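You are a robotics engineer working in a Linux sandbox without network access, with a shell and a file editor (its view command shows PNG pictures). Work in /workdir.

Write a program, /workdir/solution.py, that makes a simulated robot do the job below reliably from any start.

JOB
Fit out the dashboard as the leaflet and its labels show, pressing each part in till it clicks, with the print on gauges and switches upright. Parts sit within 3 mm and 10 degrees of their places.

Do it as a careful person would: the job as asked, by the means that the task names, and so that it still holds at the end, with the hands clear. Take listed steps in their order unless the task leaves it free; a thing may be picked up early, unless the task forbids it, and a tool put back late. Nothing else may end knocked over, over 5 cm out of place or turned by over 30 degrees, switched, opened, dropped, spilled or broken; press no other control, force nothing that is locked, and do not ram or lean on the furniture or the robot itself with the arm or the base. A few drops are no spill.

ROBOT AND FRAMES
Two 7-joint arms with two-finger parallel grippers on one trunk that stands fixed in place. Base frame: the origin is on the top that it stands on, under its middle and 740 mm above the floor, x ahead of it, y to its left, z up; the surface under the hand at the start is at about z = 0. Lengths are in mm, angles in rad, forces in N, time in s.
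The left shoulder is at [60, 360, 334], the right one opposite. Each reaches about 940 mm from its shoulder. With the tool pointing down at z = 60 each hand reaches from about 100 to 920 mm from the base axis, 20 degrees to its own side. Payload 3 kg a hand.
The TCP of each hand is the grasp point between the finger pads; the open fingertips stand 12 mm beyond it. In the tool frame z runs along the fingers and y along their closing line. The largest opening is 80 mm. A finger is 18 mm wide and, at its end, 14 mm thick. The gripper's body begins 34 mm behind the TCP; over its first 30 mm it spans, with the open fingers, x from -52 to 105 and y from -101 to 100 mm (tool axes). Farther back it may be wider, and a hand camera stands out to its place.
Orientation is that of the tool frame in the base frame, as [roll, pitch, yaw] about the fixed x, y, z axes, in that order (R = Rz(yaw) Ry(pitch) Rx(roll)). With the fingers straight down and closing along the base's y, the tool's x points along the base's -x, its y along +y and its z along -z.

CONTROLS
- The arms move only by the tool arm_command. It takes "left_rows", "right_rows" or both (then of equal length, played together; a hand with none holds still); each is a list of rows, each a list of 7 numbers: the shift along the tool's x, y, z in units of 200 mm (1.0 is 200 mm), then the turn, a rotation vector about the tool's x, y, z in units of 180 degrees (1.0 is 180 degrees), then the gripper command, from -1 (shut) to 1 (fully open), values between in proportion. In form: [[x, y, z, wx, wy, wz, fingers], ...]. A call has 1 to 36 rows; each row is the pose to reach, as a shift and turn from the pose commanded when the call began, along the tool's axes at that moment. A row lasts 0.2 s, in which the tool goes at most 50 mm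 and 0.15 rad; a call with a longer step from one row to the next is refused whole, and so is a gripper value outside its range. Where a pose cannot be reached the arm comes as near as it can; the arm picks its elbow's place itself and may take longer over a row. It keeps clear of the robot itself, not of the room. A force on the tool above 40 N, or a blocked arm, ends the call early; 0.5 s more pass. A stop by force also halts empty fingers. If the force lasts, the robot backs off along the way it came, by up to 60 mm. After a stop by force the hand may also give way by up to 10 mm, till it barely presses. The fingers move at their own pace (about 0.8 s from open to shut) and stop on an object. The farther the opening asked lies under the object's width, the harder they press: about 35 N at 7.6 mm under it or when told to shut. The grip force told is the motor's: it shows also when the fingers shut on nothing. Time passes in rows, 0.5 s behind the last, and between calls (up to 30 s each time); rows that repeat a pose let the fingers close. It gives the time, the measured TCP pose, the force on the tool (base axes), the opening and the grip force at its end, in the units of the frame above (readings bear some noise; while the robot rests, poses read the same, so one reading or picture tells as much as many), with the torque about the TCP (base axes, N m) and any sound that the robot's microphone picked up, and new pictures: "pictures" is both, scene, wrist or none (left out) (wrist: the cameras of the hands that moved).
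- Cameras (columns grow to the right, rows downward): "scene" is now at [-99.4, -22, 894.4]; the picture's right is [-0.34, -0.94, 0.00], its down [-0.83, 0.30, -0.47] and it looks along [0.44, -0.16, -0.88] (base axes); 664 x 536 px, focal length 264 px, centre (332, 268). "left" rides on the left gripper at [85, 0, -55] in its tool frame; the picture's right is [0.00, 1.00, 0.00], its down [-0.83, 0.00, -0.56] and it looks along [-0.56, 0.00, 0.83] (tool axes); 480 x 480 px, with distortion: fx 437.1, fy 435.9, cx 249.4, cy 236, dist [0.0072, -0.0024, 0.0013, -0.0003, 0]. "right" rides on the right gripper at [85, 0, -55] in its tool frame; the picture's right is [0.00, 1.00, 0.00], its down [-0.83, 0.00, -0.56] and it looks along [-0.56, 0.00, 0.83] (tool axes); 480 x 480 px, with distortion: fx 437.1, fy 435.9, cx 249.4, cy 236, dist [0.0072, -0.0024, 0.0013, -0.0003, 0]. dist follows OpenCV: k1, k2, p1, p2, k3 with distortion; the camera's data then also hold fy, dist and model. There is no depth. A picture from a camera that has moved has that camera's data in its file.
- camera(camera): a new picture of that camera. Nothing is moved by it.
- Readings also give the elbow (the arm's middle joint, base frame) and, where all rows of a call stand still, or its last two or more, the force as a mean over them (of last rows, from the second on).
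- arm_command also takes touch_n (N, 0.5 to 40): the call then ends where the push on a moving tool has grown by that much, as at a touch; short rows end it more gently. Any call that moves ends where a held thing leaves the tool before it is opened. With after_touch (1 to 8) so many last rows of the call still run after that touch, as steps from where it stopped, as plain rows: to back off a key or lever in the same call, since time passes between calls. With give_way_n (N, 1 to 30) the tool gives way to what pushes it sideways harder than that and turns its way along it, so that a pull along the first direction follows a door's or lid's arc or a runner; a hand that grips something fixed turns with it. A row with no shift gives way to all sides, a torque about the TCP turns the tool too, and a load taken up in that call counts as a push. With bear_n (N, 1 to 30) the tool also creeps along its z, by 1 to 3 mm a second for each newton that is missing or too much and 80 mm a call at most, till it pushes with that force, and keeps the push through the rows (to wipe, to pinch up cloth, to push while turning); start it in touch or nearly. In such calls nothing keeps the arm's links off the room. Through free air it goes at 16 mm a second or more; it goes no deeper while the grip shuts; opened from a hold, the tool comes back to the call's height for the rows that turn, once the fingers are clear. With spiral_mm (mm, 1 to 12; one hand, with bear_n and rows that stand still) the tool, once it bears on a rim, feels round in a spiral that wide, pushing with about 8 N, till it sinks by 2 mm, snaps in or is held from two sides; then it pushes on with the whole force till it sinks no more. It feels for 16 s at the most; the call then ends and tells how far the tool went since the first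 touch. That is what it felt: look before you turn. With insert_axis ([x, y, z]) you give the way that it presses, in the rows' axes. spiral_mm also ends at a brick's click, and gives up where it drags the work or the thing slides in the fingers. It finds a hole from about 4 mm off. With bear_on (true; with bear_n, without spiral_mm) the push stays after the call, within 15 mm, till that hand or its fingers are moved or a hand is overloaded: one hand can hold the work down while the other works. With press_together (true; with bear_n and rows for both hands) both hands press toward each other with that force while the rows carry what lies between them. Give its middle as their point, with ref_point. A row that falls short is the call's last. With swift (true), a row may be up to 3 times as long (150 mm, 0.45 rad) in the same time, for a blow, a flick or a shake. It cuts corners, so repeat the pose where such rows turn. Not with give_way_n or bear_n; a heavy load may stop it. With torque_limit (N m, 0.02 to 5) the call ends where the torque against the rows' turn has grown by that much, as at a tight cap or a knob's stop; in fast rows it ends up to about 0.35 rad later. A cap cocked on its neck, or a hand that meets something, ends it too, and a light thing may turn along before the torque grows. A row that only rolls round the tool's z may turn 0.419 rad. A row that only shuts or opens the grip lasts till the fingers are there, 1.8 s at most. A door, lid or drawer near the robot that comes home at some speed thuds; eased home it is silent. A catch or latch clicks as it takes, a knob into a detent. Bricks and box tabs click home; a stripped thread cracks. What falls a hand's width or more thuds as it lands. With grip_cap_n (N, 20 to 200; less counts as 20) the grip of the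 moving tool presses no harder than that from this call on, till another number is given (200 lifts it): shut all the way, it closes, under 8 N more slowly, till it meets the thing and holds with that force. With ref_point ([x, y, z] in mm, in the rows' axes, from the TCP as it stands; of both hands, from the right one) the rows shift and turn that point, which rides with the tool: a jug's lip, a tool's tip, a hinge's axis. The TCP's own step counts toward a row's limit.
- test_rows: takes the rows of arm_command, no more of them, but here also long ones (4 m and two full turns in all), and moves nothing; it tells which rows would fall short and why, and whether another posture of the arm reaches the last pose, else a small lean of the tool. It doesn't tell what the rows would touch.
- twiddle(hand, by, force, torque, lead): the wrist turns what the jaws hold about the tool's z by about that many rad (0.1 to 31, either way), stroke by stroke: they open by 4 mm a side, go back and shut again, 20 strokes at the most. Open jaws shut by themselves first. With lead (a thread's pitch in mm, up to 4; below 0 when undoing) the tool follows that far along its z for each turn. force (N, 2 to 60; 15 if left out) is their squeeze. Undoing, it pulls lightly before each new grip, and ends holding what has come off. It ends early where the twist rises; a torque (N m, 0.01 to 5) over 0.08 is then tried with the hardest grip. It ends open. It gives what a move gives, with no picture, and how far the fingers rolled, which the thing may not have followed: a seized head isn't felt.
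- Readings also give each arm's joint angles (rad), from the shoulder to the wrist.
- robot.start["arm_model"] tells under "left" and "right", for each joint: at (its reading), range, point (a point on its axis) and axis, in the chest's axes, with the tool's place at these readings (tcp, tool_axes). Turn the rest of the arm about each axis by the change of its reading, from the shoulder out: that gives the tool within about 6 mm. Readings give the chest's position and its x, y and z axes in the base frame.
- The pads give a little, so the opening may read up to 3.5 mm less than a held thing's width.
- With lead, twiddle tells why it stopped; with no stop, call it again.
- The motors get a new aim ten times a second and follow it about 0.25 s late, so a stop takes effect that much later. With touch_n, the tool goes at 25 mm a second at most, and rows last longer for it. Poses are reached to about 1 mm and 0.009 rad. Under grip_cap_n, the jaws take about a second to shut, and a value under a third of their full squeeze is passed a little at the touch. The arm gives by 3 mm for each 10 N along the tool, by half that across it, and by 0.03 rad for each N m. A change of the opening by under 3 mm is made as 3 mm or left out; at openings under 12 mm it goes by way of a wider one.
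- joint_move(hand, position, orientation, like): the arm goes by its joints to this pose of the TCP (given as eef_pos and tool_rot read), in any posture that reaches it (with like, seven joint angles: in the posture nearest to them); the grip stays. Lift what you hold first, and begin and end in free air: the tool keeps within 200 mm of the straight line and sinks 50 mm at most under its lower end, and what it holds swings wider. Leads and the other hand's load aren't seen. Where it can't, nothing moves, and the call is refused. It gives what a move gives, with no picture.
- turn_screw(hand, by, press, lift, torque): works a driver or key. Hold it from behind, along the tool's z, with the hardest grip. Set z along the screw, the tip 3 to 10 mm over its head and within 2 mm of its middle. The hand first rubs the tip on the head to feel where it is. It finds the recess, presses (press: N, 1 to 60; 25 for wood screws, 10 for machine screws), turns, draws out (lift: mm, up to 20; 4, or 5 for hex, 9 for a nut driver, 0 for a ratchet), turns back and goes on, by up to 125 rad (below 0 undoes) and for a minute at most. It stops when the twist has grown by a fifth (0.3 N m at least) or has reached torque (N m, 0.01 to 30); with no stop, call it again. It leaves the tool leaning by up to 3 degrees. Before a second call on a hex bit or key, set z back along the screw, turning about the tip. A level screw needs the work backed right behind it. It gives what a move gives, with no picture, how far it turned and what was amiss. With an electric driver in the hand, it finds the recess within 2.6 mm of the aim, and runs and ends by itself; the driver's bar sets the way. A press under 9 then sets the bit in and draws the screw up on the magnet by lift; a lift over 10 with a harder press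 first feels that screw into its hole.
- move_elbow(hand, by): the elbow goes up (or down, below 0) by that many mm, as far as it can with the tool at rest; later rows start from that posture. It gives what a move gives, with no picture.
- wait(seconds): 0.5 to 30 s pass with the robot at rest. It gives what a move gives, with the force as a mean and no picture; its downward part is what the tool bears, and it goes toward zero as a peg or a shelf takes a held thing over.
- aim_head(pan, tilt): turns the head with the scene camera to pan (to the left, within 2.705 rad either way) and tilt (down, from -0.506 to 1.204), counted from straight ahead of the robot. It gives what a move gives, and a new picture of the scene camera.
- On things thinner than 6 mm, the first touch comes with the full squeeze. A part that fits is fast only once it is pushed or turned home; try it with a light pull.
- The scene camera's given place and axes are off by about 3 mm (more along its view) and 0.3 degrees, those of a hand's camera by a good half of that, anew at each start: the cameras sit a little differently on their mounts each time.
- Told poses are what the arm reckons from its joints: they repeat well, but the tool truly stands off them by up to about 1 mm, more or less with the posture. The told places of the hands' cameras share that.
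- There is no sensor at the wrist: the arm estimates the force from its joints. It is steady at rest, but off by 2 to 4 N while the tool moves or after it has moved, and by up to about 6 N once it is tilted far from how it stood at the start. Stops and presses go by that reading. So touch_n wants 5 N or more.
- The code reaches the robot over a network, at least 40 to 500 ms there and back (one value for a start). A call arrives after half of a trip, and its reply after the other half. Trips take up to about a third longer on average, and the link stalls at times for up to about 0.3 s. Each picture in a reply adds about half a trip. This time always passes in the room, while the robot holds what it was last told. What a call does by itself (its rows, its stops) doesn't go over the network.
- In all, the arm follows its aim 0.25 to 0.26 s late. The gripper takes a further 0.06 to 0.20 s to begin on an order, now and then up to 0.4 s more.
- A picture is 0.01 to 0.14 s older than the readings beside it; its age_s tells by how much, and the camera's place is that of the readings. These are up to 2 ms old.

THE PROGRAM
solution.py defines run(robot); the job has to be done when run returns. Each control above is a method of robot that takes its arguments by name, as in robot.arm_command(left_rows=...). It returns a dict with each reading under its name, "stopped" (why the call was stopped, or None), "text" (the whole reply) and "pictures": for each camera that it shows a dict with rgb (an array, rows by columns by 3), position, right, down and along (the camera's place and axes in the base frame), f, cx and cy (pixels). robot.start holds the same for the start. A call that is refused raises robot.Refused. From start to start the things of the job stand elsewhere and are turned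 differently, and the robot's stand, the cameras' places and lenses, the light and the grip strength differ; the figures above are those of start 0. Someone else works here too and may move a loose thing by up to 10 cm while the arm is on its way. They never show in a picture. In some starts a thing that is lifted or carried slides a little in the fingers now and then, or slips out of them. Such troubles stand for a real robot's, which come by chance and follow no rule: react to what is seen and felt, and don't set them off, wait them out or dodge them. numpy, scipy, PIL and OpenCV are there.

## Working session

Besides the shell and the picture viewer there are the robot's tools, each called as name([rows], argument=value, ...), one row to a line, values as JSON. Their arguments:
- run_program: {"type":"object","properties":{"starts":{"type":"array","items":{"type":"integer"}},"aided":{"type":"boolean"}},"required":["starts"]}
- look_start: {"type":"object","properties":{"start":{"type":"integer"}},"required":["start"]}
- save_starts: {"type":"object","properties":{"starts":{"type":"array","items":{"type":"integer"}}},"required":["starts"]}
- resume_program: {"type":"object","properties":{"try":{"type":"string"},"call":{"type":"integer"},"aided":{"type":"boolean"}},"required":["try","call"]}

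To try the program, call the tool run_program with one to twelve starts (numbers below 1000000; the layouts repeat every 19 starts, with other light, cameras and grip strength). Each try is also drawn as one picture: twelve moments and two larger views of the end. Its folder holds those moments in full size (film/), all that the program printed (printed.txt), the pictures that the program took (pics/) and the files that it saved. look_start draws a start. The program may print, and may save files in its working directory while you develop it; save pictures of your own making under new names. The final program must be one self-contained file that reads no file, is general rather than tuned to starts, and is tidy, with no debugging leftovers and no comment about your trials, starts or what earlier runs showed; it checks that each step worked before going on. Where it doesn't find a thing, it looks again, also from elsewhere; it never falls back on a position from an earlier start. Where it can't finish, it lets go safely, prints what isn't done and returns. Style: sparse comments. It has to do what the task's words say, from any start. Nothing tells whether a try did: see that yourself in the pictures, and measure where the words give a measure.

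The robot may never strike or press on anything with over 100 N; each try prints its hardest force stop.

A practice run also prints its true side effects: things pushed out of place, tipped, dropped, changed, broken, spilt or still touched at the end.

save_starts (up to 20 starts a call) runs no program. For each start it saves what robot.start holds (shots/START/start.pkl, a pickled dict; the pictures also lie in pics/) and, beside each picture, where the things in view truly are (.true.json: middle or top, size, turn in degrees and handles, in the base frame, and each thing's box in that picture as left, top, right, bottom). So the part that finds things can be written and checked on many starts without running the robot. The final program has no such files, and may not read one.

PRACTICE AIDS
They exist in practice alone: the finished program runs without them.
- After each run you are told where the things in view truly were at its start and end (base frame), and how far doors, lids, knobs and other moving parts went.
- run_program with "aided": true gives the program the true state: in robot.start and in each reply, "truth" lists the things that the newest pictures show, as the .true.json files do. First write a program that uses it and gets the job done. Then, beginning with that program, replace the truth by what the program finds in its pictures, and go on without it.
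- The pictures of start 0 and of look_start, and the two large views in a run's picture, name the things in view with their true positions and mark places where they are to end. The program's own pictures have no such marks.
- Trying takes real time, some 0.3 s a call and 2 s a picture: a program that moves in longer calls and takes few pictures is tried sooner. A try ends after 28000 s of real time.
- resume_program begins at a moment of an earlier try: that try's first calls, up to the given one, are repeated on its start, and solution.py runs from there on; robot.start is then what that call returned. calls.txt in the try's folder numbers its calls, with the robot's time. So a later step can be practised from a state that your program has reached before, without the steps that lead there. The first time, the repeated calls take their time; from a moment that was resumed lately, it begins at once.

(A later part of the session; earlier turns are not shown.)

```bash
cd /workdir && ls && wc -l src/*.py && cat src/p1_kin.py src/p2_body.py
```

```text
ba.pkl
build.py
dev.py
e.py
found0.pkl
found19.pkl
kin.py
lib0.py
m1.py
m2.py
m3.py
o1.txt
o2.txt
pics
pl.pkl
pp.pkl
probe.py
px.py
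runs
sheet.py
shots
solution.py
src
src_v1
start0
t1.py
t10.py
t11.py
t12.py
t13.py
t14.py
t15.py
t16.py
t17.py
t18.py
t19.py
t2.py
t3.py
t4.py
t5.py
t6.py
t7.py
t8.py
t9.py
v
xbase.py
   13 src/dev_head.py
  185 src/p1_kin.py
  253 src/p2_body.py
  183 src/p3_shapes.py
  191 src/p4_picture.py
  258 src/p5_world.py
  390 src/p6_job.py
 1473 total
"""Fits out the dashboard: gauges, switches, fuses, fuse cover, outlet, stop button and cap.

Lengths are in mm, angles in rad. A pose is a 4 x 4 matrix in the base frame. The frame of a part
has its origin in the middle of its foot, z up and y toward the top of its print.
"""
import copy
import itertools
from dataclasses import dataclass

import cv2
import numpy as np
from scipy.optimize import linear_sum_assignment
from scipy.spatial.transform import Rotation

HANDS = ("left", "right")
OTHER = {"left": "right", "right": "left"}
UP = np.array([0.0, 0.0, 1.0])
inv = np.linalg.inv
norm = np.linalg.norm


class Trouble(Exception):
    """A step did not work."""


class Slip(Exception):
    """The held part has left the hand."""


# ---------------------------------------------------------------- poses

def pose(position=(0, 0, 0), turn=(0, 0, 0)):
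    T = np.eye(4)
    T[:3, :3] = Rotation.from_rotvec(turn).as_matrix()
    T[:3, 3] = position
    return T


def flat(x, y, z=0.0, yaw=0.0):
    return pose((x, y, z), (0, 0, yaw))


def raised(T, height):
    return flat(0, 0, height) @ T


def carry(T, points):
    return np.asarray(points, float) @ T[:3, :3].T + T[:3, 3]


def yaw_of(T):
    return np.arctan2(T[1, 0], T[0, 0])


def turn_of(T):
    return Rotation.from_matrix(T[:3, :3]).as_rotvec()


def wrap(angle):
    return (angle + np.pi) % (2 * np.pi) - np.pi


def tool_down(position, heading, lean=0.0):
    """Tool pose whose camera looks toward heading; a lean above 0 steepens its view."""
    return flat(*position, heading) @ pose(turn=(0, np.pi + lean, 0))


# ---------------------------------------------------------------- arm model

def spin(axis, angles):
    K = np.cross(np.eye(3), axis)
    angles = np.asarray(angles)[..., None, None]
    return np.eye(3) + np.sin(angles) * K + (1 - np.cos(angles)) * (K @ K)


def angle_about(axis, a, b):
    return np.arctan2(np.cross(a, b) @ axis, np.sum(a * b, -1) - (a @ axis) * (b @ axis))


def two_turns(first, second, a, b, sign):
    """Angles about two square axes with spin(first) @ spin(second) @ a = b; nan where none."""
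    s, t = b @ first, a @ second
    rest = np.sum(b * b, -1) - s * s - t * t
    out = sign * np.sqrt(np.where(rest >= 0, rest, np.nan))
    mid = s[:, None] * first + t[:, None] * second + out[:, None] * np.cross(first, second)
    return angle_about(first, mid, b), angle_about(second, a, mid)


def turned(R, v):
    return (R @ v[..., None])[..., 0]


PALM_BALLS = ([(0, y, -66, 33) for y in (-68, -34, 0, 34, 68)]
              + [(85, 0, -62, 28), (55, 0, -85, 24), (-33, 0, -58, 23)])
WRIST_BALLS = [(0, 0, -125, 45), (0, 0, -170, 45), (0, 0, -215, 48), (0, 0, -258, 44)]
MAST_BALLS = np.array([(0, 0, 20, 52), (0, 0, 62, 38)]
                      + [(x, y, 95, 14) for x in range(-100, 61, 20) for y in (-14, 14)]
                      + [(18 - 0.19 * z, 0, z, 36) for z in range(140, 900, 45)], float)


def gaps(centres, radii, balls):
    """Least distance from each set of balls to other balls."""
    square = (np.sum(centres ** 2, -1)[..., None] + np.sum(balls[..., None, :, :3] ** 2, -1)
              - 2 * centres @ balls[..., :3].swapaxes(-1, -2))
    return (np.sqrt(abs(square)) - radii[:, None] - balls[..., None, :, 3]).min((-1, -2))


class Arm:
    """Kinematics of one arm, and its shape as balls."""

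    def __init__(self, model, chest):
        self.at = np.array(model["at"])
        self.low, self.high = np.array(model["range"]).T
        self.axis = np.array(model["axis"])
        self.axis /= norm(self.axis, axis=1, keepdims=True)
        self.point = np.array(model["point"]) + chest
        self.tool = pose(np.array(model["tcp"]) + chest,
                         Rotation.from_matrix(np.array(model["tool_axes"]).T).as_rotvec())
        a, p = self.axis, self.point
        self.shoulder, elbow, wrist = p[1], p[3], p[4]
        back = a[4] * np.sign(a[4] @ (elbow - wrist))
        side = np.sign(a[0][2])
        balls = [(0, (*p[0][:2], z), r) for z, r in ((20, 80), (80, 72), (140, 60), (200, 60))]
        balls += [(0, p[0] * (1, 1, 0) + (-80, 0, 50), 75)]
        balls += [(1, p[1] + s * a[1], 62) for s in (-65, 0, 65)]
        balls += [(1, p[1] - 70 * UP - 35 * side * a[1], 60)]
        balls += [(2, p[1] + s * (p[2] - p[1]), 62) for s in (0.3, 0.5, 0.7, 0.9)]
        balls += [(3, elbow + s * a[3], 60) for s in (-55, 0, 55)]
        balls += [(4, wrist + s * back, 60) for s in (340, 280, 225)]
        balls += [(5, wrist + s * back + 78 * side * a[5], r) for s, r in ((190, 38), (140, 34), (90, 34))]
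        balls += [(5, wrist + 75 * side * a[5], 52), (6, wrist, 52)]
        balls += [(7, carry(self.tool, b[:3]), b[3]) for b in PALM_BALLS + WRIST_BALLS]
        self.link, self.centre, self.radius = (np.array(c) for c in zip(*balls))

    def links(self, Q):
        R, t = [np.tile(np.eye(3), (len(Q), 1, 1))], [np.zeros((len(Q), 3))]
        for j in range(7):
            S = spin(self.axis[j], Q[:, j] - self.at[j])
            t.append(t[-1] + turned(R[-1], self.point[j] - S @ self.point[j]))
            R.append(R[-1] @ S)
        return np.stack(R, 1), np.stack(t, 1)

    def shape(self, Q):
        """Ball centres and tool poses of these postures."""
        R, t = self.links(np.atleast_2d(Q))
        T = np.tile(np.eye(4), (len(R), 1, 1))
        T[:, :3, :3], T[:, :3, 3] = R[:, 7], t[:, 7]
        return turned(R[:, self.link], self.centre) + t[:, self.link], T @ self.tool

    def balls(self, q):
        return np.column_stack([self.shape(q)[0][0], self.radius])

    def own_room(self, centres):
        """Room to spare between the arm and itself or the camera mast."""
        link, radius = self.link, self.radius
        balls = np.concatenate([centres, np.tile(radius[:, None], (len(centres), 1, 1))], 2)
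        palm = np.flatnonzero(link == 7)[:len(PALM_BALLS)]
        pairs = ((link >= 5, link <= 1, 32), (link == 7, link == 2, 28), (palm, np.isin(link, (4, 5)), 5))
        found = [gaps(centres[:, a], radius[a], balls[:, b]) - margin for a, b, margin in pairs]
        return np.min(found + [gaps(centres[:, link > 1], radius[link > 1], MAST_BALLS) - 3], 0)

    def postures(self, T):
        """The postures that reach a tool pose, swept over the last joint."""
        a, p, shoulder = self.axis, self.point, self.shoulder
        last = np.tile(np.arange(self.low[6], self.high[6], 0.03) - self.at[6], 4)
        wrist_side, shoulder_side = np.repeat([[1, 1, -1, -1], [1, -1, 1, -1]], len(last) // 4, 1)
        G = T @ inv(self.tool)
        undo = spin(a[6], -last)
        R6 = G[:3, :3] @ undo
        reach = shoulder - carry(G, p[6] + undo @ (p[4] - p[6]))
        upper, fore = (v - (v @ a[3]) * a[3] for v in (shoulder - p[3], p[4] - p[3]))
        cos = (upper @ upper + fore @ fore - np.sum(reach ** 2, 1)) / (2 * norm(upper) * norm(fore))
        elbow = angle_about(a[3], fore, upper) - np.arccos(np.where(abs(cos) <= 1, cos, np.nan))
        seen = spin(a[3], -elbow) @ (shoulder - p[3]) + p[3] - p[4]
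        fifth, sixth = two_turns(a[4], a[5], turned(R6.swapaxes(1, 2), reach), seen, wrist_side)
        R3 = R6 @ spin(a[5], -sixth) @ spin(a[4], -fifth) @ spin(a[3], -elbow)
        first, second = two_turns(a[0], a[1], np.tile(a[2], (len(last), 1)), R3 @ a[2], shoulder_side)
        rest = spin(a[1], -second) @ spin(a[0], -first) @ R3
        third = angle_about(a[2], a[3], rest @ a[3])
        Q = np.column_stack([first, second, third, elbow, fifth, sixth, last]) + self.at
        Q = self.low + (Q - self.low) % (2 * np.pi)
        return Q[(Q <= self.high).all(1)]

    def slack(self, Q):
        return np.minimum(Q - self.low, self.high - Q).min(-1)


# ---------------------------------------------------------------- obstacles and motion

def box(T, size, centre=(0, 0, 0)):
    return inv(T @ pose(centre)), np.array(size) / 2


def box_gaps(centres, radii, boxes):
    """Least distance from each set of balls to the boxes."""
    least = np.full(centres.shape[:-2], np.inf)
    for back, half in boxes:
        d = abs(carry(back, centres)) - half
        d = norm(np.maximum(d, 0), axis=-1) + np.minimum(d.max(-1), 0)
        least = np.minimum(least, (d - radii).min(-1))
    return least


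def finger_balls(opening):
    one = np.array([(x, 7, z, 7) for x in (-3, 3) for z in (5, -4)] + [(0, 12, -15, 10), (0, 17, -27, 11)], float)
    one[:, 1] += opening / 2
    return np.vstack([one, one * (1, -1, 1, 1)])


def tool_balls(opening):
    """The fingers and the underside of the hand, more finely than the arm's balls."""
    under = ([(x, y, -46, 12) for x in (-14, 14) for y in range(-90, 91, 20)]
             + [(x, y, -50, 12) for x in (-40, 76, 94) for y in (-10, 10)])
    return np.vstack([finger_balls(opening), under])


class Body:
    """The robot: its readings, and moves that keep clear of the room."""

    def __init__(self, robot):
        self.robot = robot
        self.readings = dict(robot.start)
        chest = np.array(self.readings["chest position"])
        self.arm = {h: Arm(self.readings["arm_model"][h], chest) for h in HANDS}
        self.opening = {h: self.readings[h + "_opening"] for h in HANDS}
        self.load = {h: [] for h in HANDS}
        self.bumps = {h: [] for h in HANDS}
        self.resting, self.clicks = {}, 0
        self.walls, self.tall, self.low = [], [], []
        self.random = np.random.default_rng(0)

    def call(self, name, **arguments):
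        reply = getattr(self.robot, name)(**arguments)
        before = {h: self.joints(h) for h in HANDS}  #dev
        self.readings.update(reply)
        self.calls = getattr(self, "calls", 0) + 1  #dev
        for h in HANDS:  #dev
            if name == "arm_command" and norm(self.joints(h) - before[h]) > 0.5: log(f"    drift {h} {(self.joints(h) - before[h]).round(2).tolist()}")  #dev
            if name == "joint_move" and h == arguments["hand"] and norm(self.joints(h) - arguments["like"]) > 0.5: log(f"    unlike {h} {(self.joints(h) - arguments['like']).round(2).tolist()}")  #dev
        for line in reply["text"].splitlines():  #dev
            if line.startswith("heard") and line != "heard: snap" or "left the tool" in line or "passed its limit" in line or "block" in line or "slid" in line: log("    ! " + name + " " + line[:200])  #dev
        heard = " ".join(line for line in reply["text"].splitlines() if line.startswith("heard"))
        self.clicks += "snap" in heard or "click" in heard
        stopped = reply.get("stopped") or ""
        for hand in HANDS:
            if self.load[hand] and ("left the tool" in stopped or self.width(hand) < 2):
                self.load[hand] = []
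                raise Slip()
        return stopped

    def tool(self, hand):
        turn = Rotation.from_euler("xyz", self.readings[hand + "_tool_rot"]).as_rotvec()
        return pose(self.readings[hand + "_eef_pos"], turn)

    def joints(self, hand):
        return np.array(self.readings[hand + "_joint angles"])

    def width(self, hand):
        return self.readings[hand + "_opening"]

    def balls(self, hand):
        return self.arm[hand].balls(self.joints(hand))

    def rows(self, hand, target, step):
        change = inv(self.tool(hand)) @ target
        shift, turn = change[:3, 3], turn_of(change)
        count = min(int(max(norm(shift) / step, norm(turn) / 0.1)) + 1, 33)
        fingers = float(np.clip(self.opening[hand] / 40 - 1, -1, 1))
        return [[*(shift * k / count / 200).tolist(), *(turn * k / count / np.pi).tolist(), fingers]
                for k in range(1, count + 1)]

    def slide(self, hand, target, step=25.0, **options):
        """A short straight move; gives why it stopped, if it did."""
        return self.call("arm_command", **{hand + "_rows": self.rows(hand, target, step)}, **options)

    def stay(self, hand, count=1, **options):
        rows = self.rows(hand, self.tool(hand), 1.0) * count
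        return self.call("arm_command", **{hand + "_rows": rows}, **options)

    def grip(self, hand, opening):
        self.opening[hand] = opening
        self.stay(hand, 2)

    def push(self, hand, force, **options):
        """Bears straight down; tells whether something clicked."""
        clicks = self.clicks
        self.stay(hand, 3, bear_n=force, insert_axis=(-self.tool(hand)[2, :3]).tolist(), **options)
        return self.clicks > clicks

    def room(self, hand, Q, other, moving=False):
        """Room to spare at these postures; a moving arm keeps well above the low things too."""
        arm = self.arm[hand]
        centres, T = arm.shape(Q)
        free, radius = centres[:, arm.link > 1], arm.radius[arm.link > 1]
        found = [arm.own_room(centres), gaps(free, radius, other) - 33,
                 box_gaps(free, radius, self.walls) - 50, box_gaps(free, radius, self.tall) - 10 - 12 * moving,
                 (free[..., 2] - radius).min(1) - 8]
        if moving:
            tips = np.vstack([finger_balls(self.opening[hand])[[0, 6]] + (0, 0, 0, 8), *self.load[hand]])
            ends = tips[:, :3] @ T[:, :3, :3].swapaxes(1, 2) + T[:, None, :3, 3]
            found += [box_gaps(np.hstack([free, ends]), np.append(radius, tips[:, 3]), self.tall + self.low) - 15,
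                      gaps(ends, tips[:, 3], np.vstack([other, self.fixed_balls(hand)])) - 22,
                      gaps(ends, tips[:, 3], MAST_BALLS) - 5, -300 * T[:, 2, 2] - 60, 620 - T[:, 2, 3]]
            found += [200 * (norm(Q - bump, axis=1) - 0.3) for bump in self.bumps[hand]]
        return np.min(found, 0)

    def fixed_balls(self, hand):
        """What stays in place of an arm however it turns."""
        arm = self.arm[hand]
        return np.vstack([self.balls(hand)[arm.link == 0], (*arm.shoulder, 62)])

    def reach(self, hand, poses):
        """Cost and postures of the best way to run through nearby tool poses; None if there is none."""
        arm, other = self.arm[hand], self.fixed_balls(OTHER[hand])
        ways, cost = None, 0
        for T in reversed(poses):
            Q = arm.postures(T)
            Q = Q[(arm.slack(Q) > 0.08) & (Q[:, 3] > 0.62)]
            if ways is not None and len(Q):
                step = norm(ways[0][:, None] - Q, axis=2)
                Q, cost = Q[step.argmin(1)], cost + np.where(step.min(1) < 0.9, 0, np.inf)
            if not len(Q):
                return None
            spare = self.room(hand, Q, other)
            strain = (0.5 * Q[:, 2] ** 2 + 0.5 * Q[:, 4] ** 2 + 2 * np.exp(-arm.slack(Q) / 0.15)
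                      + 2 * np.exp((0.62 - Q[:, 3]) / 0.2) + 2 * np.exp(-abs(spare) / 12))
            cost = cost + np.where(spare > 0, strain / len(poses), np.inf)
            keep = np.isfinite(cost)
            if not keep.any():
                return None
            ways, cost = [W[keep] for W in [Q] + (ways or [])], cost[keep]
        best = cost.argmin()
        return cost[best], np.array([W[best] for W in ways])

    def route(self, hand, goal):
        """Postures from here to the goal with free straight runs of the joints between them."""
        arm, start, other = self.arm[hand], self.joints(hand), self.balls(OTHER[hand])
        if self.room(hand, goal, other)[0] < -5:
            raise Trouble(f"no room for the {hand} arm")
        tight = np.minimum(self.room(hand, np.array([start, goal]), other, True) - 4, 0)

        def free(a, b):
            Q = np.linspace(a, b, int(norm(b - a) / 0.04) + 2)
            away = np.array([norm(Q - start, axis=1), norm(Q - goal, axis=1)])
            allowed = (tight[:, None] * np.clip(1.5 - away / 0.5, 0, 1)).min(0)
            return (self.room(hand, Q, other, True) >= allowed).all()

        if free(start, goal):
            return [goal]
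        trees = [[[start]], [[goal]]]
        for attempt in range(1500):
            mine, theirs = trees[attempt % 2], trees[1 - attempt % 2]
            aim = start + self.random.random() * (goal - start) + self.random.normal(0, 0.25 + attempt / 600, 7)
            aim = np.clip(aim, arm.low + 0.08, arm.high - 0.08)
            near = min(mine, key=lambda way: norm(way[-1] - aim))
            aim = near[-1] + (aim - near[-1]) * min(1, 0.8 / norm(aim - near[-1]))
            if not free(near[-1], aim):
                continue
            mine.append(near + [aim])
            facing = min(theirs, key=lambda way: norm(way[-1] - aim))
            if free(aim, facing[-1]):
                way = (mine[-1] + facing[::-1])[::-1 if attempt % 2 else 1]
                short = [0]
                while short[-1] < len(way) - 1:
                    here = short[-1]
                    short.append(next(k for k in range(len(way) - 1, here, -1)
                                      if k == here + 1 or free(way[here], way[k])))
                return [way[k] for k in short[1:]]
        raise Trouble(f"no free way for the {hand} arm")

    def swing(self, hand, goal):
        """Runs the joints to a posture, in pieces over which the tool goes nearly straight; tells if they got there."""
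        arm, start = self.arm[hand], self.joints(hand)
        poses = arm.shape(np.linspace(start, goal, 11))[1]
        path = poses[:, :3, 3]
        bow = norm(path - np.linspace(path[0], path[-1], 11), axis=1).max()
        if bow > 90 or path[:, 2].min() < min(path[0, 2], path[-1, 2]) - 25:
            return self.swing(hand, (start + goal) / 2) and self.swing(hand, goal)
        turn = Rotation.from_matrix(poses[-1, :3, :3]).as_euler("xyz")
        try:
            stopped = self.call("joint_move", hand=hand, position=path[-1].tolist(),
                                orientation=turn.tolist(), like=goal.tolist())
        except self.robot.Refused:
            log(f"    refused {hand} {start.round(2).tolist()} {goal.round(2).tolist()}")  #dev
            any(self.slide(hand, T, 30) for T in poses[2:7:2])
            return False
        if stopped:
            ahead = goal - self.joints(hand)
            self.bumps[hand].append(self.joints(hand) + 0.3 * ahead / max(norm(ahead), 0.3))
            raise Trouble(f"the {hand} arm met something")
        return norm(self.joints(hand) - goal) < 0.8

    def travel(self, hand, goal):
        target = self.arm[hand].shape(goal)[1][0]
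        for attempt in range(6):
            off = inv(self.tool(hand)) @ target
            if norm(off[:3, 3]) < 4 and norm(turn_of(off)) < 0.03 and norm(self.joints(hand) - goal) < 1 + attempt / 2:
                return
            all(self.swing(hand, q) for q in self.route(hand, goal))
        raise Trouble(f"the {hand} arm does not get there")

    def rests(self, hand):
        """Postures in free air ahead of the shoulders, with the tool about down."""
        arm = self.arm[hand]
        Q = self.random.uniform((-2, -0.9, -1, 1.0, -0.6, -0.4, -2), (2, 0.7, 1, 2.9, 0.6, 0.4, 2), (6000, 7))
        Q[:, 5] += np.pi - Q[:, 1] - Q[:, 3]
        x, _, z = arm.shape(Q)[1][:, :3, 3].T
        Q = Q[(arm.slack(Q) > 0.15) & (x > 100) & (z > 200)]
        return Q[self.room(hand, Q, self.fixed_balls(OTHER[hand]), True) > 8][:500]

    def make_way(self, hand, balls, margin=70.0):
        """Folds an arm away from the given balls, unless it is as well where it is."""
        arm, here = self.arm[hand], self.joints(hand)
        if hand not in self.resting:
            self.resting[hand] = self.rests(hand)
        Q = self.resting[hand]
        Q = np.vstack([here, Q[self.room(hand, Q, self.balls(OTHER[hand]), True) > 5]])
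        centres = arm.shape(Q)[0]
        gap = np.array([gaps(centres[:, arm.link == k], arm.radius[arm.link == k], balls) for k in range(1, 8)])
        cost = norm(np.maximum(margin - gap, 0), axis=0) + 10 * np.maximum(40 - gap.min(0), 0) + 6 * norm(Q - here, axis=1)
        for k in cost.argsort()[:3]:
            try:
                return self.travel(hand, Q[k])
            except Trouble:
                continue

    def approach(self, hand, postures):
        """Clears the other arm from these postures and from the way there, and goes to the first of them."""
        arm, other = self.arm[hand], OTHER[hand]
        passing = np.linspace(self.joints(hand), postures[0], 5)[1:-1]
        there, between = (np.vstack([arm.balls(q)[arm.link > 1] for q in Q]) for Q in (postures, passing))
        balls = np.vstack([there, between * (1, 1, 1, 0.3)])
        if gaps(balls[:, :3], balls[:, 3], self.balls(other)[arm.link > 0]) < 55:
            self.make_way(other, balls)
        if gaps(there[:, :3], there[:, 3], self.balls(other)[arm.link > 0]) < 40:
            self.make_way(hand, self.balls(other)[arm.link > 1], 200)
            self.make_way(other, there)
        self.travel(hand, postures[0])
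```

```bash
cd /workdir && cat src/p6_job.py
```

```text
# ---------------------------------------------------------------- the job

HOVER = 78.0  # height of a carried part's foot over the bench
LEANS = np.radians([0, 12, -12, 24, -24, 36, -33, 48, 56])
CAMERA = pose((85, 0, -55), (0, -0.59, 0))


def stances(kind):
    """How a hand may stand to a part: cost, lean, shift of the TCP toward the hand, and a turn that the grip takes out."""
    skews = [pose(turn=share * np.array(kind.play)) for share in ((0, 0.5, -0.5, 1, -1) if any(kind.play) else (0,))]
    return sorted(((4 * abs(lean) + back / 2 + 8 * norm(turn_of(skew)) ** 0.3, lean, back, skew)
                   for lean in LEANS for skew in skews for back in (0, 6)), key=lambda stance: stance[0])


@dataclass
class Way:
    """How a hand gets at a thing: its grasp in the thing's frame, and the postures above and at it."""
    cost: float
    hand: str
    grasp: np.ndarray
    width: float
    opening: float
    postures: np.ndarray
    skew: np.ndarray = None


class Job:
    def __init__(self, robot):
        self.body = Body(robot)
        self.world = World(self.body)
        self.reached, self.barred = {}, []
        self.hand = self.hold = None

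    # ---- planning

    def reach(self, hand, *poses):
        if any(hand == h and norm(T[:3, 3] - poses[-1][:3, 3]) < 8 and norm(turn_of(inv(T) @ poses[-1])) < 0.1 for h, T in self.barred):
            return None
        key = hand, np.round(np.array(poses) * (30, 30, 30, 1)).astype(int).tobytes()
        if key not in self.reached:
            self.reached[key] = self.body.reach(hand, poses)
        return self.reached[key]

    def hand_room(self, T, opening, things):
        """Room round the hand on its way down to a pose."""
        balls = tool_balls(opening)
        balls = np.vstack([np.column_stack([carry(raised(T, up), balls[:, :3]), balls[:, 3]]) for up in (0, 12, 24, 40)])
        feet = np.vstack([self.body.fixed_balls(hand)[:2] for hand in HANDS])
        return min(clearance(balls, things), (balls[:, 2] - balls[:, 3]).min() + 3, gaps(balls[:, :3], balls[:, 3], feet) - 30)

    def on_bench(self, part, T, hand, grasp, width):
        """The way to take a part up or put it down at a pose on the bench, if there is one."""
        found = self.reach(hand, raised(T @ grasp, HOVER), T @ grasp)
        if not found:
            return None
        things = self.world.things(part)
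        if part.slot is not None:
            things = [thing for thing in things if thing[0] is not STAND] + [(STAND, raised(self.world.stand.pose, -3))]
        room, opening = max((min(self.hand_room(T @ grasp, width + extra, things), extra / 2), width + extra)
                            for extra in (16, 11, 7))
        return Way(found[0] + 6 / room, hand, grasp, width, opening, found[1]) if room > 1 else None

    def depth_held(self, part, rim, grasp, width):
        """How deep a part can go in before the opening fingers would touch its neighbours."""
        for depth in np.append(np.arange(part.kind.depth, 2, -1.5), 0):
            if self.hand_room(raised(rim, -depth) @ grasp, width + 6, self.world.things(part)) > 1:
                return depth
        return 0

    def at_seat(self, part, rim, hand, grasp, width):
        depth = self.depth_held(part, rim, grasp, width)
        found = depth >= min(8, part.kind.depth / 2) and self.reach(hand, self.over(rim) @ grasp, raised(rim, -depth) @ grasp)
        return found and Way(found[0] + 1 - depth / part.kind.depth, hand, grasp, width, width + 6, found[1])

    @staticmethod
    def over(rim):
        return raised(rim, HOVER + 14 - rim[2, 3])

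    def takes(self, part, T, stance):
        """The ways to take a part up in this stance, the cheapest first."""
        (cost, lean, back, skew), kind, found = stance, part.kind, []
        for hand, (heading, width, height) in itertools.product(HANDS, kind.grips):
            grasp = flat(0, 0, 0, heading) @ tool_down((back * np.sign(lean) - kind.ahead, 0, height), 0, lean)
            way = self.on_bench(part, T @ skew, hand, grasp, width)
            if way:
                way.cost += cost + 0.25 * norm(way.postures[0] - self.body.joints(hand))
                way.skew = skew
                found.append(way)
        return sorted(found, key=lambda way: way.cost)

    def direct(self, part, T, tries=None):
        """The best (cost, way to take, way to seat, rim) for a part that lies at T; None if there is none."""
        best = None
        for stance in stances(part.kind)[:tries]:
            if best and best[0] < stance[0] + 3:
                break
            for take, turn in itertools.product(self.takes(part, T, stance), part.kind.alike):
                if best and take.cost + 0.5 > best[0]:
                    break
                rim = self.world.panel @ part.rim @ flat(0, 0, 0, turn)
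                put = self.at_seat(part, rim, take.hand, take.grasp, take.width)
                if put:
                    cost = take.cost + put.cost + 0.25 * norm(put.postures[0] - take.postures[0])
                    cost += 3 * (len(part.kind.alike) == 2 and turn > 0)
                    if not best or cost < best[0]:
                        best = cost, take, put, rim
        return best

    def relay(self, part):
        """Like direct, but to a free spot on the bench from which the part can go straight to its seat."""
        floor = raised(self.world.panel, -PANEL_TOP)
        spots = [floor @ flat(u, v) for u in range(-500, 501, 40) for v in range(-260, 181, 40)]
        spots = [T for T in spots if clearance(np.array([[*T[:2, 3], 20, 0]]), self.world.things(part)) > part.shape.radius + 12]
        spots.sort(key=lambda T: norm((T - part.pose)[:2, 3]) + norm((T - self.world.panel)[:2, 3]) * 1.5)
        onward = {}
        for stance in stances(part.kind):
            for take, (k, spot) in itertools.product(self.takes(part, part.pose, stance)[:4], enumerate(spots[:30])):
                for yaw in (0, 0.6, -0.6):
                    T = spot @ flat(0, 0, 0, yaw)
                    put = self.on_bench(part, T, take.hand, take.grasp, take.width)
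                    if put and (k, yaw) not in onward:
                        onward[k, yaw] = self.direct(part, T, 1)
                    if put and onward[k, yaw]:
                        return take.cost + put.cost + onward[k, yaw][0] + 2, take, put, T
        return None

    def plan(self, part):
        """The better of the two, and whether it ends at the seat."""
        plan = self.direct(part, part.pose)
        other = None if part.kind is FUSE or plan and plan[0] < 14 else self.relay(part)
        return (other, False) if other and (not plan or other[0] < plan[0]) else (plan, True)

    # ---- looking

    def view(self, target, distance):
        """A hand's picture of a point from steeply above."""
        found = []
        for hand, heading, lean in itertools.product(HANDS, turns(12), (0.5, 0.2)):
            T = tool_down((0, 0, 0), heading, lean)
            T[:3, 3] = target - carry(T @ CAMERA, (0, 0, distance))
            way = self.reach(hand, T)
            if way and self.body.room(hand, way[1], self.body.fixed_balls(OTHER[hand]), True)[0] > 0:
                found.append((way[0] + 0.25 * norm(way[1][0] - self.body.joints(hand)) - 2 * lean, hand, way[1]))
        for _, hand, postures in sorted(found, key=lambda one: one[0])[:4]:
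            try:
                self.body.approach(hand, postures)
            except Trouble as trouble:
                log(f"  view: {trouble}")  #dev
                continue
            yield self.world.picture(hand)

    def look(self, target, sought=None):
        """Looks at the bench round a point, and brings what is known of it up to date."""
        for picture in self.view(np.array([*target[:2], 20.0]), 340):
            self.world.update(picture, sought)
            return picture
        return None

    def prepare(self):
        world = self.world
        world.survey(world.find_panel())
        log("missing " + ", ".join(p.name for p in world.loose() if p.pose is None))  #dev
        if not any(world.read_panel(picture) for picture in self.view(carry(world.panel, (-15, -30, 0)), 340)):
            raise Trouble("the panel's labels cannot be read")
        log(f"panel {show(world.panel)}")  #dev
        self.reached.clear()
        first = [part.pose[:3, 3] for part in world.of_kind(GAUGE) + world.of_kind(SWITCH) if part.pose is not None]
        if first:
            self.look(np.median(first, 0))

    def search(self):
        """Looks all over the bench, one picture at each step."""
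        world, body = self.world, self.body
        for picture in world.scene_pictures():
            yield world.survey(picture)
        for u, v in itertools.product((-330, 330, -540, 540, 0), (-220, 20)):
            yield self.look(carry(world.panel, (u, v, 0)))

    def locate(self, part, search):
        world = self.world
        if part.kind is FUSE and part.last is None:
            self.locate(world.stand, search)
            if part.slot is None:
                picture = self.look(world.stand.pose[:3, 3], world.stand)
                if picture is None or world.stand.pose is None or not world.read_stand(picture):
                    raise Trouble("the fuses cannot be told apart")
        if part.pose is None and part.last is not None:
            self.look(part.last[:3, 3])
        if part.pose is None and not any(part.pose is not None for _ in search):
            raise Trouble(f"the {part.name} is not to be seen")

    # ---- handling

    def take(self, part, way):
        """Looks at a part from above and takes it; tells whether it lay as expected."""
        body, world, hand = self.body, self.world, way.hand
        if body.opening[hand] > way.opening + 10:
            body.grip(hand, way.opening)
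        body.approach(hand, way.postures)
        expected, skew = part.pose @ way.skew @ way.grasp, way.skew
        world.update(world.picture(hand), world.stand if part.slot is not None else part)
        if part.pose is None:
            return False
        target = part.pose @ skew @ way.grasp
        change = inv(expected) @ target
        way = self.on_bench(part, part.pose @ skew, hand, way.grasp, way.width)
        if norm(change[:3, 3]) > 15 or norm(turn_of(change)) > 0.15 or not way:
            return False
        body.opening[hand] = way.opening
        body.calls += 1  #dev
        if "fall short" in body.robot.test_rows(**{hand + "_rows": body.rows(hand, target, 10)})["text"]:
            log("  barred " + body.robot.test_rows(**{hand + "_rows": body.rows(hand, target, 10)})["text"][:200])  #dev
            self.barred.append((hand, target))
            return False
        stopped = body.slide(hand, raised(target, 64 - target[2, 3]), 10) or body.slide(hand, target, 4.5, touch_n=8)
        if not stopped:
            body.grip(hand, 0)
        hold, width = inv(body.tool(hand)) @ part.pose @ skew, body.width(hand)
        log(f"  grip {width} of {way.width} off {(inv(body.tool(hand)) @ target)[:3, 3].round(1)} {stopped[:60]}")  #dev
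        if stopped or abs(width - way.width + 0.8) > 3:
            body.grip(hand, way.opening + 4)
            body.slide(hand, raised(target, HOVER))
            raise Trouble(f"the fingers missed the {part.name}")
        hold[1, 3] = inv(way.grasp)[1, 3]
        world.place(part, None)
        part.slot = None
        body.load[hand] = [(*carry(hold, (x, 0, part.shape.middle[2])), min(part.shape.radius, 18))
                           for x in np.linspace(-0.4, 0.4, 7) * part.shape.size[0]]
        self.hand, self.hold = hand, hold
        body.slide(hand, raised(body.tool(hand), 14), 5)
        body.slide(hand, raised(target, HOVER))
        return True

    def held(self):
        return self.body.tool(self.hand) @ self.hold

    def bring_to(self, T, step, **options):
        """Slides the held part to a pose."""
        return self.body.slide(self.hand, T @ inv(self.hold), step, **options)

    def let_go(self, opening):
        self.body.load[self.hand], self.hold = [], None
        self.body.grip(self.hand, opening)

    def rise(self):
        T = self.body.tool(self.hand)
        self.body.slide(self.hand, raised(T, max(HOVER + 50 - T[2, 3], 10)))

    def set_down(self, part, way, T):
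        self.body.approach(self.hand, way.postures)
        self.see_held(part, self.world.picture(self.hand))
        self.bring_to(raised(T, 8), 12, touch_n=8) or self.bring_to(raised(T, -3), 1.2, touch_n=5)
        self.world.place(part, self.held())
        self.let_go(way.opening)
        self.rise()

    def see_held(self, part, picture):
        """Measures how the part sits in the hand; it may have slid."""
        tool = self.body.tool(self.hand)
        (T, found), (slid, better) = (picture.fit(part.shape, self.held(), np.array(spread), self.world.things(), tool)
                                      for spread in ((0.6, 0.5, 0.6, 0.005, 0.01, 0.005), (3, 1, 3, 0.01, 0.08, 0.01)))
        a, b = (inv(tool) @ X @ inv(self.hold) for X in (T, slid))  #dev
        log(f"  hand {found:.2f} {a[:3, 3].round(1)} {np.degrees(turn_of(a)).round(1)} slid {better:.2f} {b[:3, 3].round(1)} {np.degrees(turn_of(b)).round(1)} width {self.body.width(self.hand)}" + " SLID" * bool(better > found + 0.15))  #dev
        keep("hand", part.name, picture, tool, self.hold, T, self.world.panel, self.body.width(self.hand))  #dev
        if better > found + 0.15:
            T, found = slid, better
        if part.kind is GAUGE and picture.needle(T) is not None:
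            log(f"  needle {np.degrees(yaw_of(inv(T) @ picture.needle(T))):.1f}")  #dev
            T = picture.needle(T)
        if found > 0.3:
            self.hold = inv(tool) @ T

    def enter(self, part, way, rim):
        """Puts the held part into its hole as far as the fingers allow; gives its depth and the rim as seen."""
        body, world, hand, kind = self.body, self.world, self.hand, part.kind
        body.approach(hand, way.postures)
        picture, clicks = world.picture(hand), body.clicks
        self.see_held(part, picture)
        room = self.depth_held(part, rim, inv(self.hold), body.width(hand))
        panel, found = picture.fit(world.board, world.panel, np.array([1.5, 1.5, 1.5, 0.004, 0.004, 0.005]),
                                   [(part.shape, self.held())], rim)
        if found > 0.3:
            rim = panel @ inv(world.panel) @ rim

        def depth():
            return rim[2, 3] - self.held()[2, 3]

        stopped = self.bring_to(raised(rim, 9), 12, touch_n=8) or self.bring_to(raised(rim, 3), 1.5, touch_n=6)
        aim = (inv(rim) @ self.held())[:3, 3].round(1)  #dev
        stopped = stopped or self.bring_to(raised(rim, -room), 1.2, touch_n=6)
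        log(f"  hole {found:.2f} {(rim - world.panel @ part.rim)[:3, 3].round(1)} aim {aim} in {depth():.1f} of {room} clicks {body.clicks - clicks}")  #dev
        if -6 < depth() < 2.5 and body.clicks == clicks:
            body.push(hand, 10, spiral_mm=4)
            log(f"  spiral {depth():.1f} off {(inv(rim) @ self.held())[:2, 3].round(1)} clicks {body.clicks - clicks}")  #dev
        for force in (15, 26):
            if depth() >= 2.5 and body.clicks == clicks and room > kind.depth - 2:
                body.push(hand, force)
                log(f"  push {force} {depth():.1f} off {(inv(rim) @ self.held())[:2, 3].round(1)} clicks {body.clicks - clicks}")  #dev
        return depth(), rim

    def insert(self, part, way, rim):
        body, world, hand, kind = self.body, self.world, self.hand, part.kind
        clicks = body.clicks
        for _ in range(3):
            depth, seen = self.enter(part, way, rim)
            if depth >= 2.5 or body.clicks > clicks:
                break
            body.slide(hand, self.over(rim) @ way.grasp, 10)
        else:
            raise Trouble(f"the {part.name} does not go in")
        self.let_go(body.width(hand) + 7)
        if body.clicks == clicks:
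            self.press(part, seen, kind.depth - depth)
        self.rise()
        if body.clicks == clicks:
            raise Trouble(f"the {part.name} did not click")
        part.seat = raised(part.rim, -kind.depth) @ flat(0, 0, 0, round((yaw_of(rim) - yaw_of(world.panel)) / np.pi) * np.pi)
        world.rebuild()

    def press(self, part, rim, proud):
        """Presses a part home, with the foremost point of the shut fingertips on the middle of its top."""
        body, hand, kind = self.body, self.hand, part.kind
        top, T = carry(rim, (0, 0, part.shape.size[2] - kind.depth)), body.tool(hand)
        facing = T[:3, :3].T @ rim[:3, :3] @ (0, kind.slope, -1)
        tip = T[:3, :3] @ (np.clip(10 * facing, -1, 1) * (7, 10, 12))
        body.slide(hand, raised(T, max(top[2] + proud + 10 - tip[2] - T[2, 3], 0)), 10)
        body.grip(hand, 0)
        if body.width(hand) > 3:
            log(f"  shut on it {body.width(hand)}")  #dev
            return body.grip(hand, body.width(hand) + 10)
        T[:3, 3] = top - tip
        body.slide(hand, raised(T, proud + 6), 10)
        body.slide(hand, raised(T, 3), 3, touch_n=8)
        for force, options in ((20, {}), (30, {}), (30, {"spiral_mm": 2})):
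            clicked = body.push(hand, force, **options)
            log(f"  press {force} {options}: top {(body.tool(hand) - T)[:3, 3].round(1)} clicks {clicked}")  #dev
            if clicked:
                return

    def bring(self, part):
        """Plans a way for a loose part and follows it, to its seat or to a better spot on the bench."""
        plan, seated = self.plan(part)
        if plan is None:
            part.absent += (part.pose[:2, 3],)
            self.world.place(part, None)
            raise Trouble(f"the {part.name} is out of reach")
        cost, take, put, goal = plan
        log(f"{part.name}: t {self.body.readings['time_s']:.0f} {take.hand} cost {cost:.1f} head {np.degrees(yaw_of(take.grasp)) + 180:.0f} lean {np.degrees(np.arcsin(take.grasp[2, 0])):.0f} skew {turn_of(take.skew).round(2).tolist() if norm(turn_of(take.skew)) else ''} {'' if seated else 'RELAY'}")  #dev
        try:
            if self.take(part, take):
                (self.insert if seated else self.set_down)(part, put, goal)
        except Slip:
            part.last = self.held()
            log(f"SLIP {part.name} at {show(part.last)} call {self.body.calls} from {show(take.grasp)}")  #dev
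            self.let_go(take.opening)
            self.rise()
            raise Trouble(f"the {part.name} slipped out") from None
        except Trouble:
            if self.hold is not None:
                self.set_down(part, take, part.last)
            raise

    def fit_part(self, part):
        search = self.search()
        for _ in range(8):
            try:
                self.locate(part, search)
                self.bring(part)
            except Trouble as trouble:
                log(f"TROUBLE {trouble} (call {self.body.calls})")  #dev
                if self.hold is not None:
                    raise
                if "to be seen" in str(trouble) or "not click" in str(trouble): return  #dev
            if part.seat is not None:
                return


def run(robot):
    job = Job(robot)
    try:
        job.prepare()
        for part in job.world.parts:
            job.fit_part(part)
    except Trouble as trouble:
        print("Stopped:", trouble)
    finally:  #dev
        finish()  #dev
    print("Not done:", [part.name for part in job.world.parts if part.seat is None])
```

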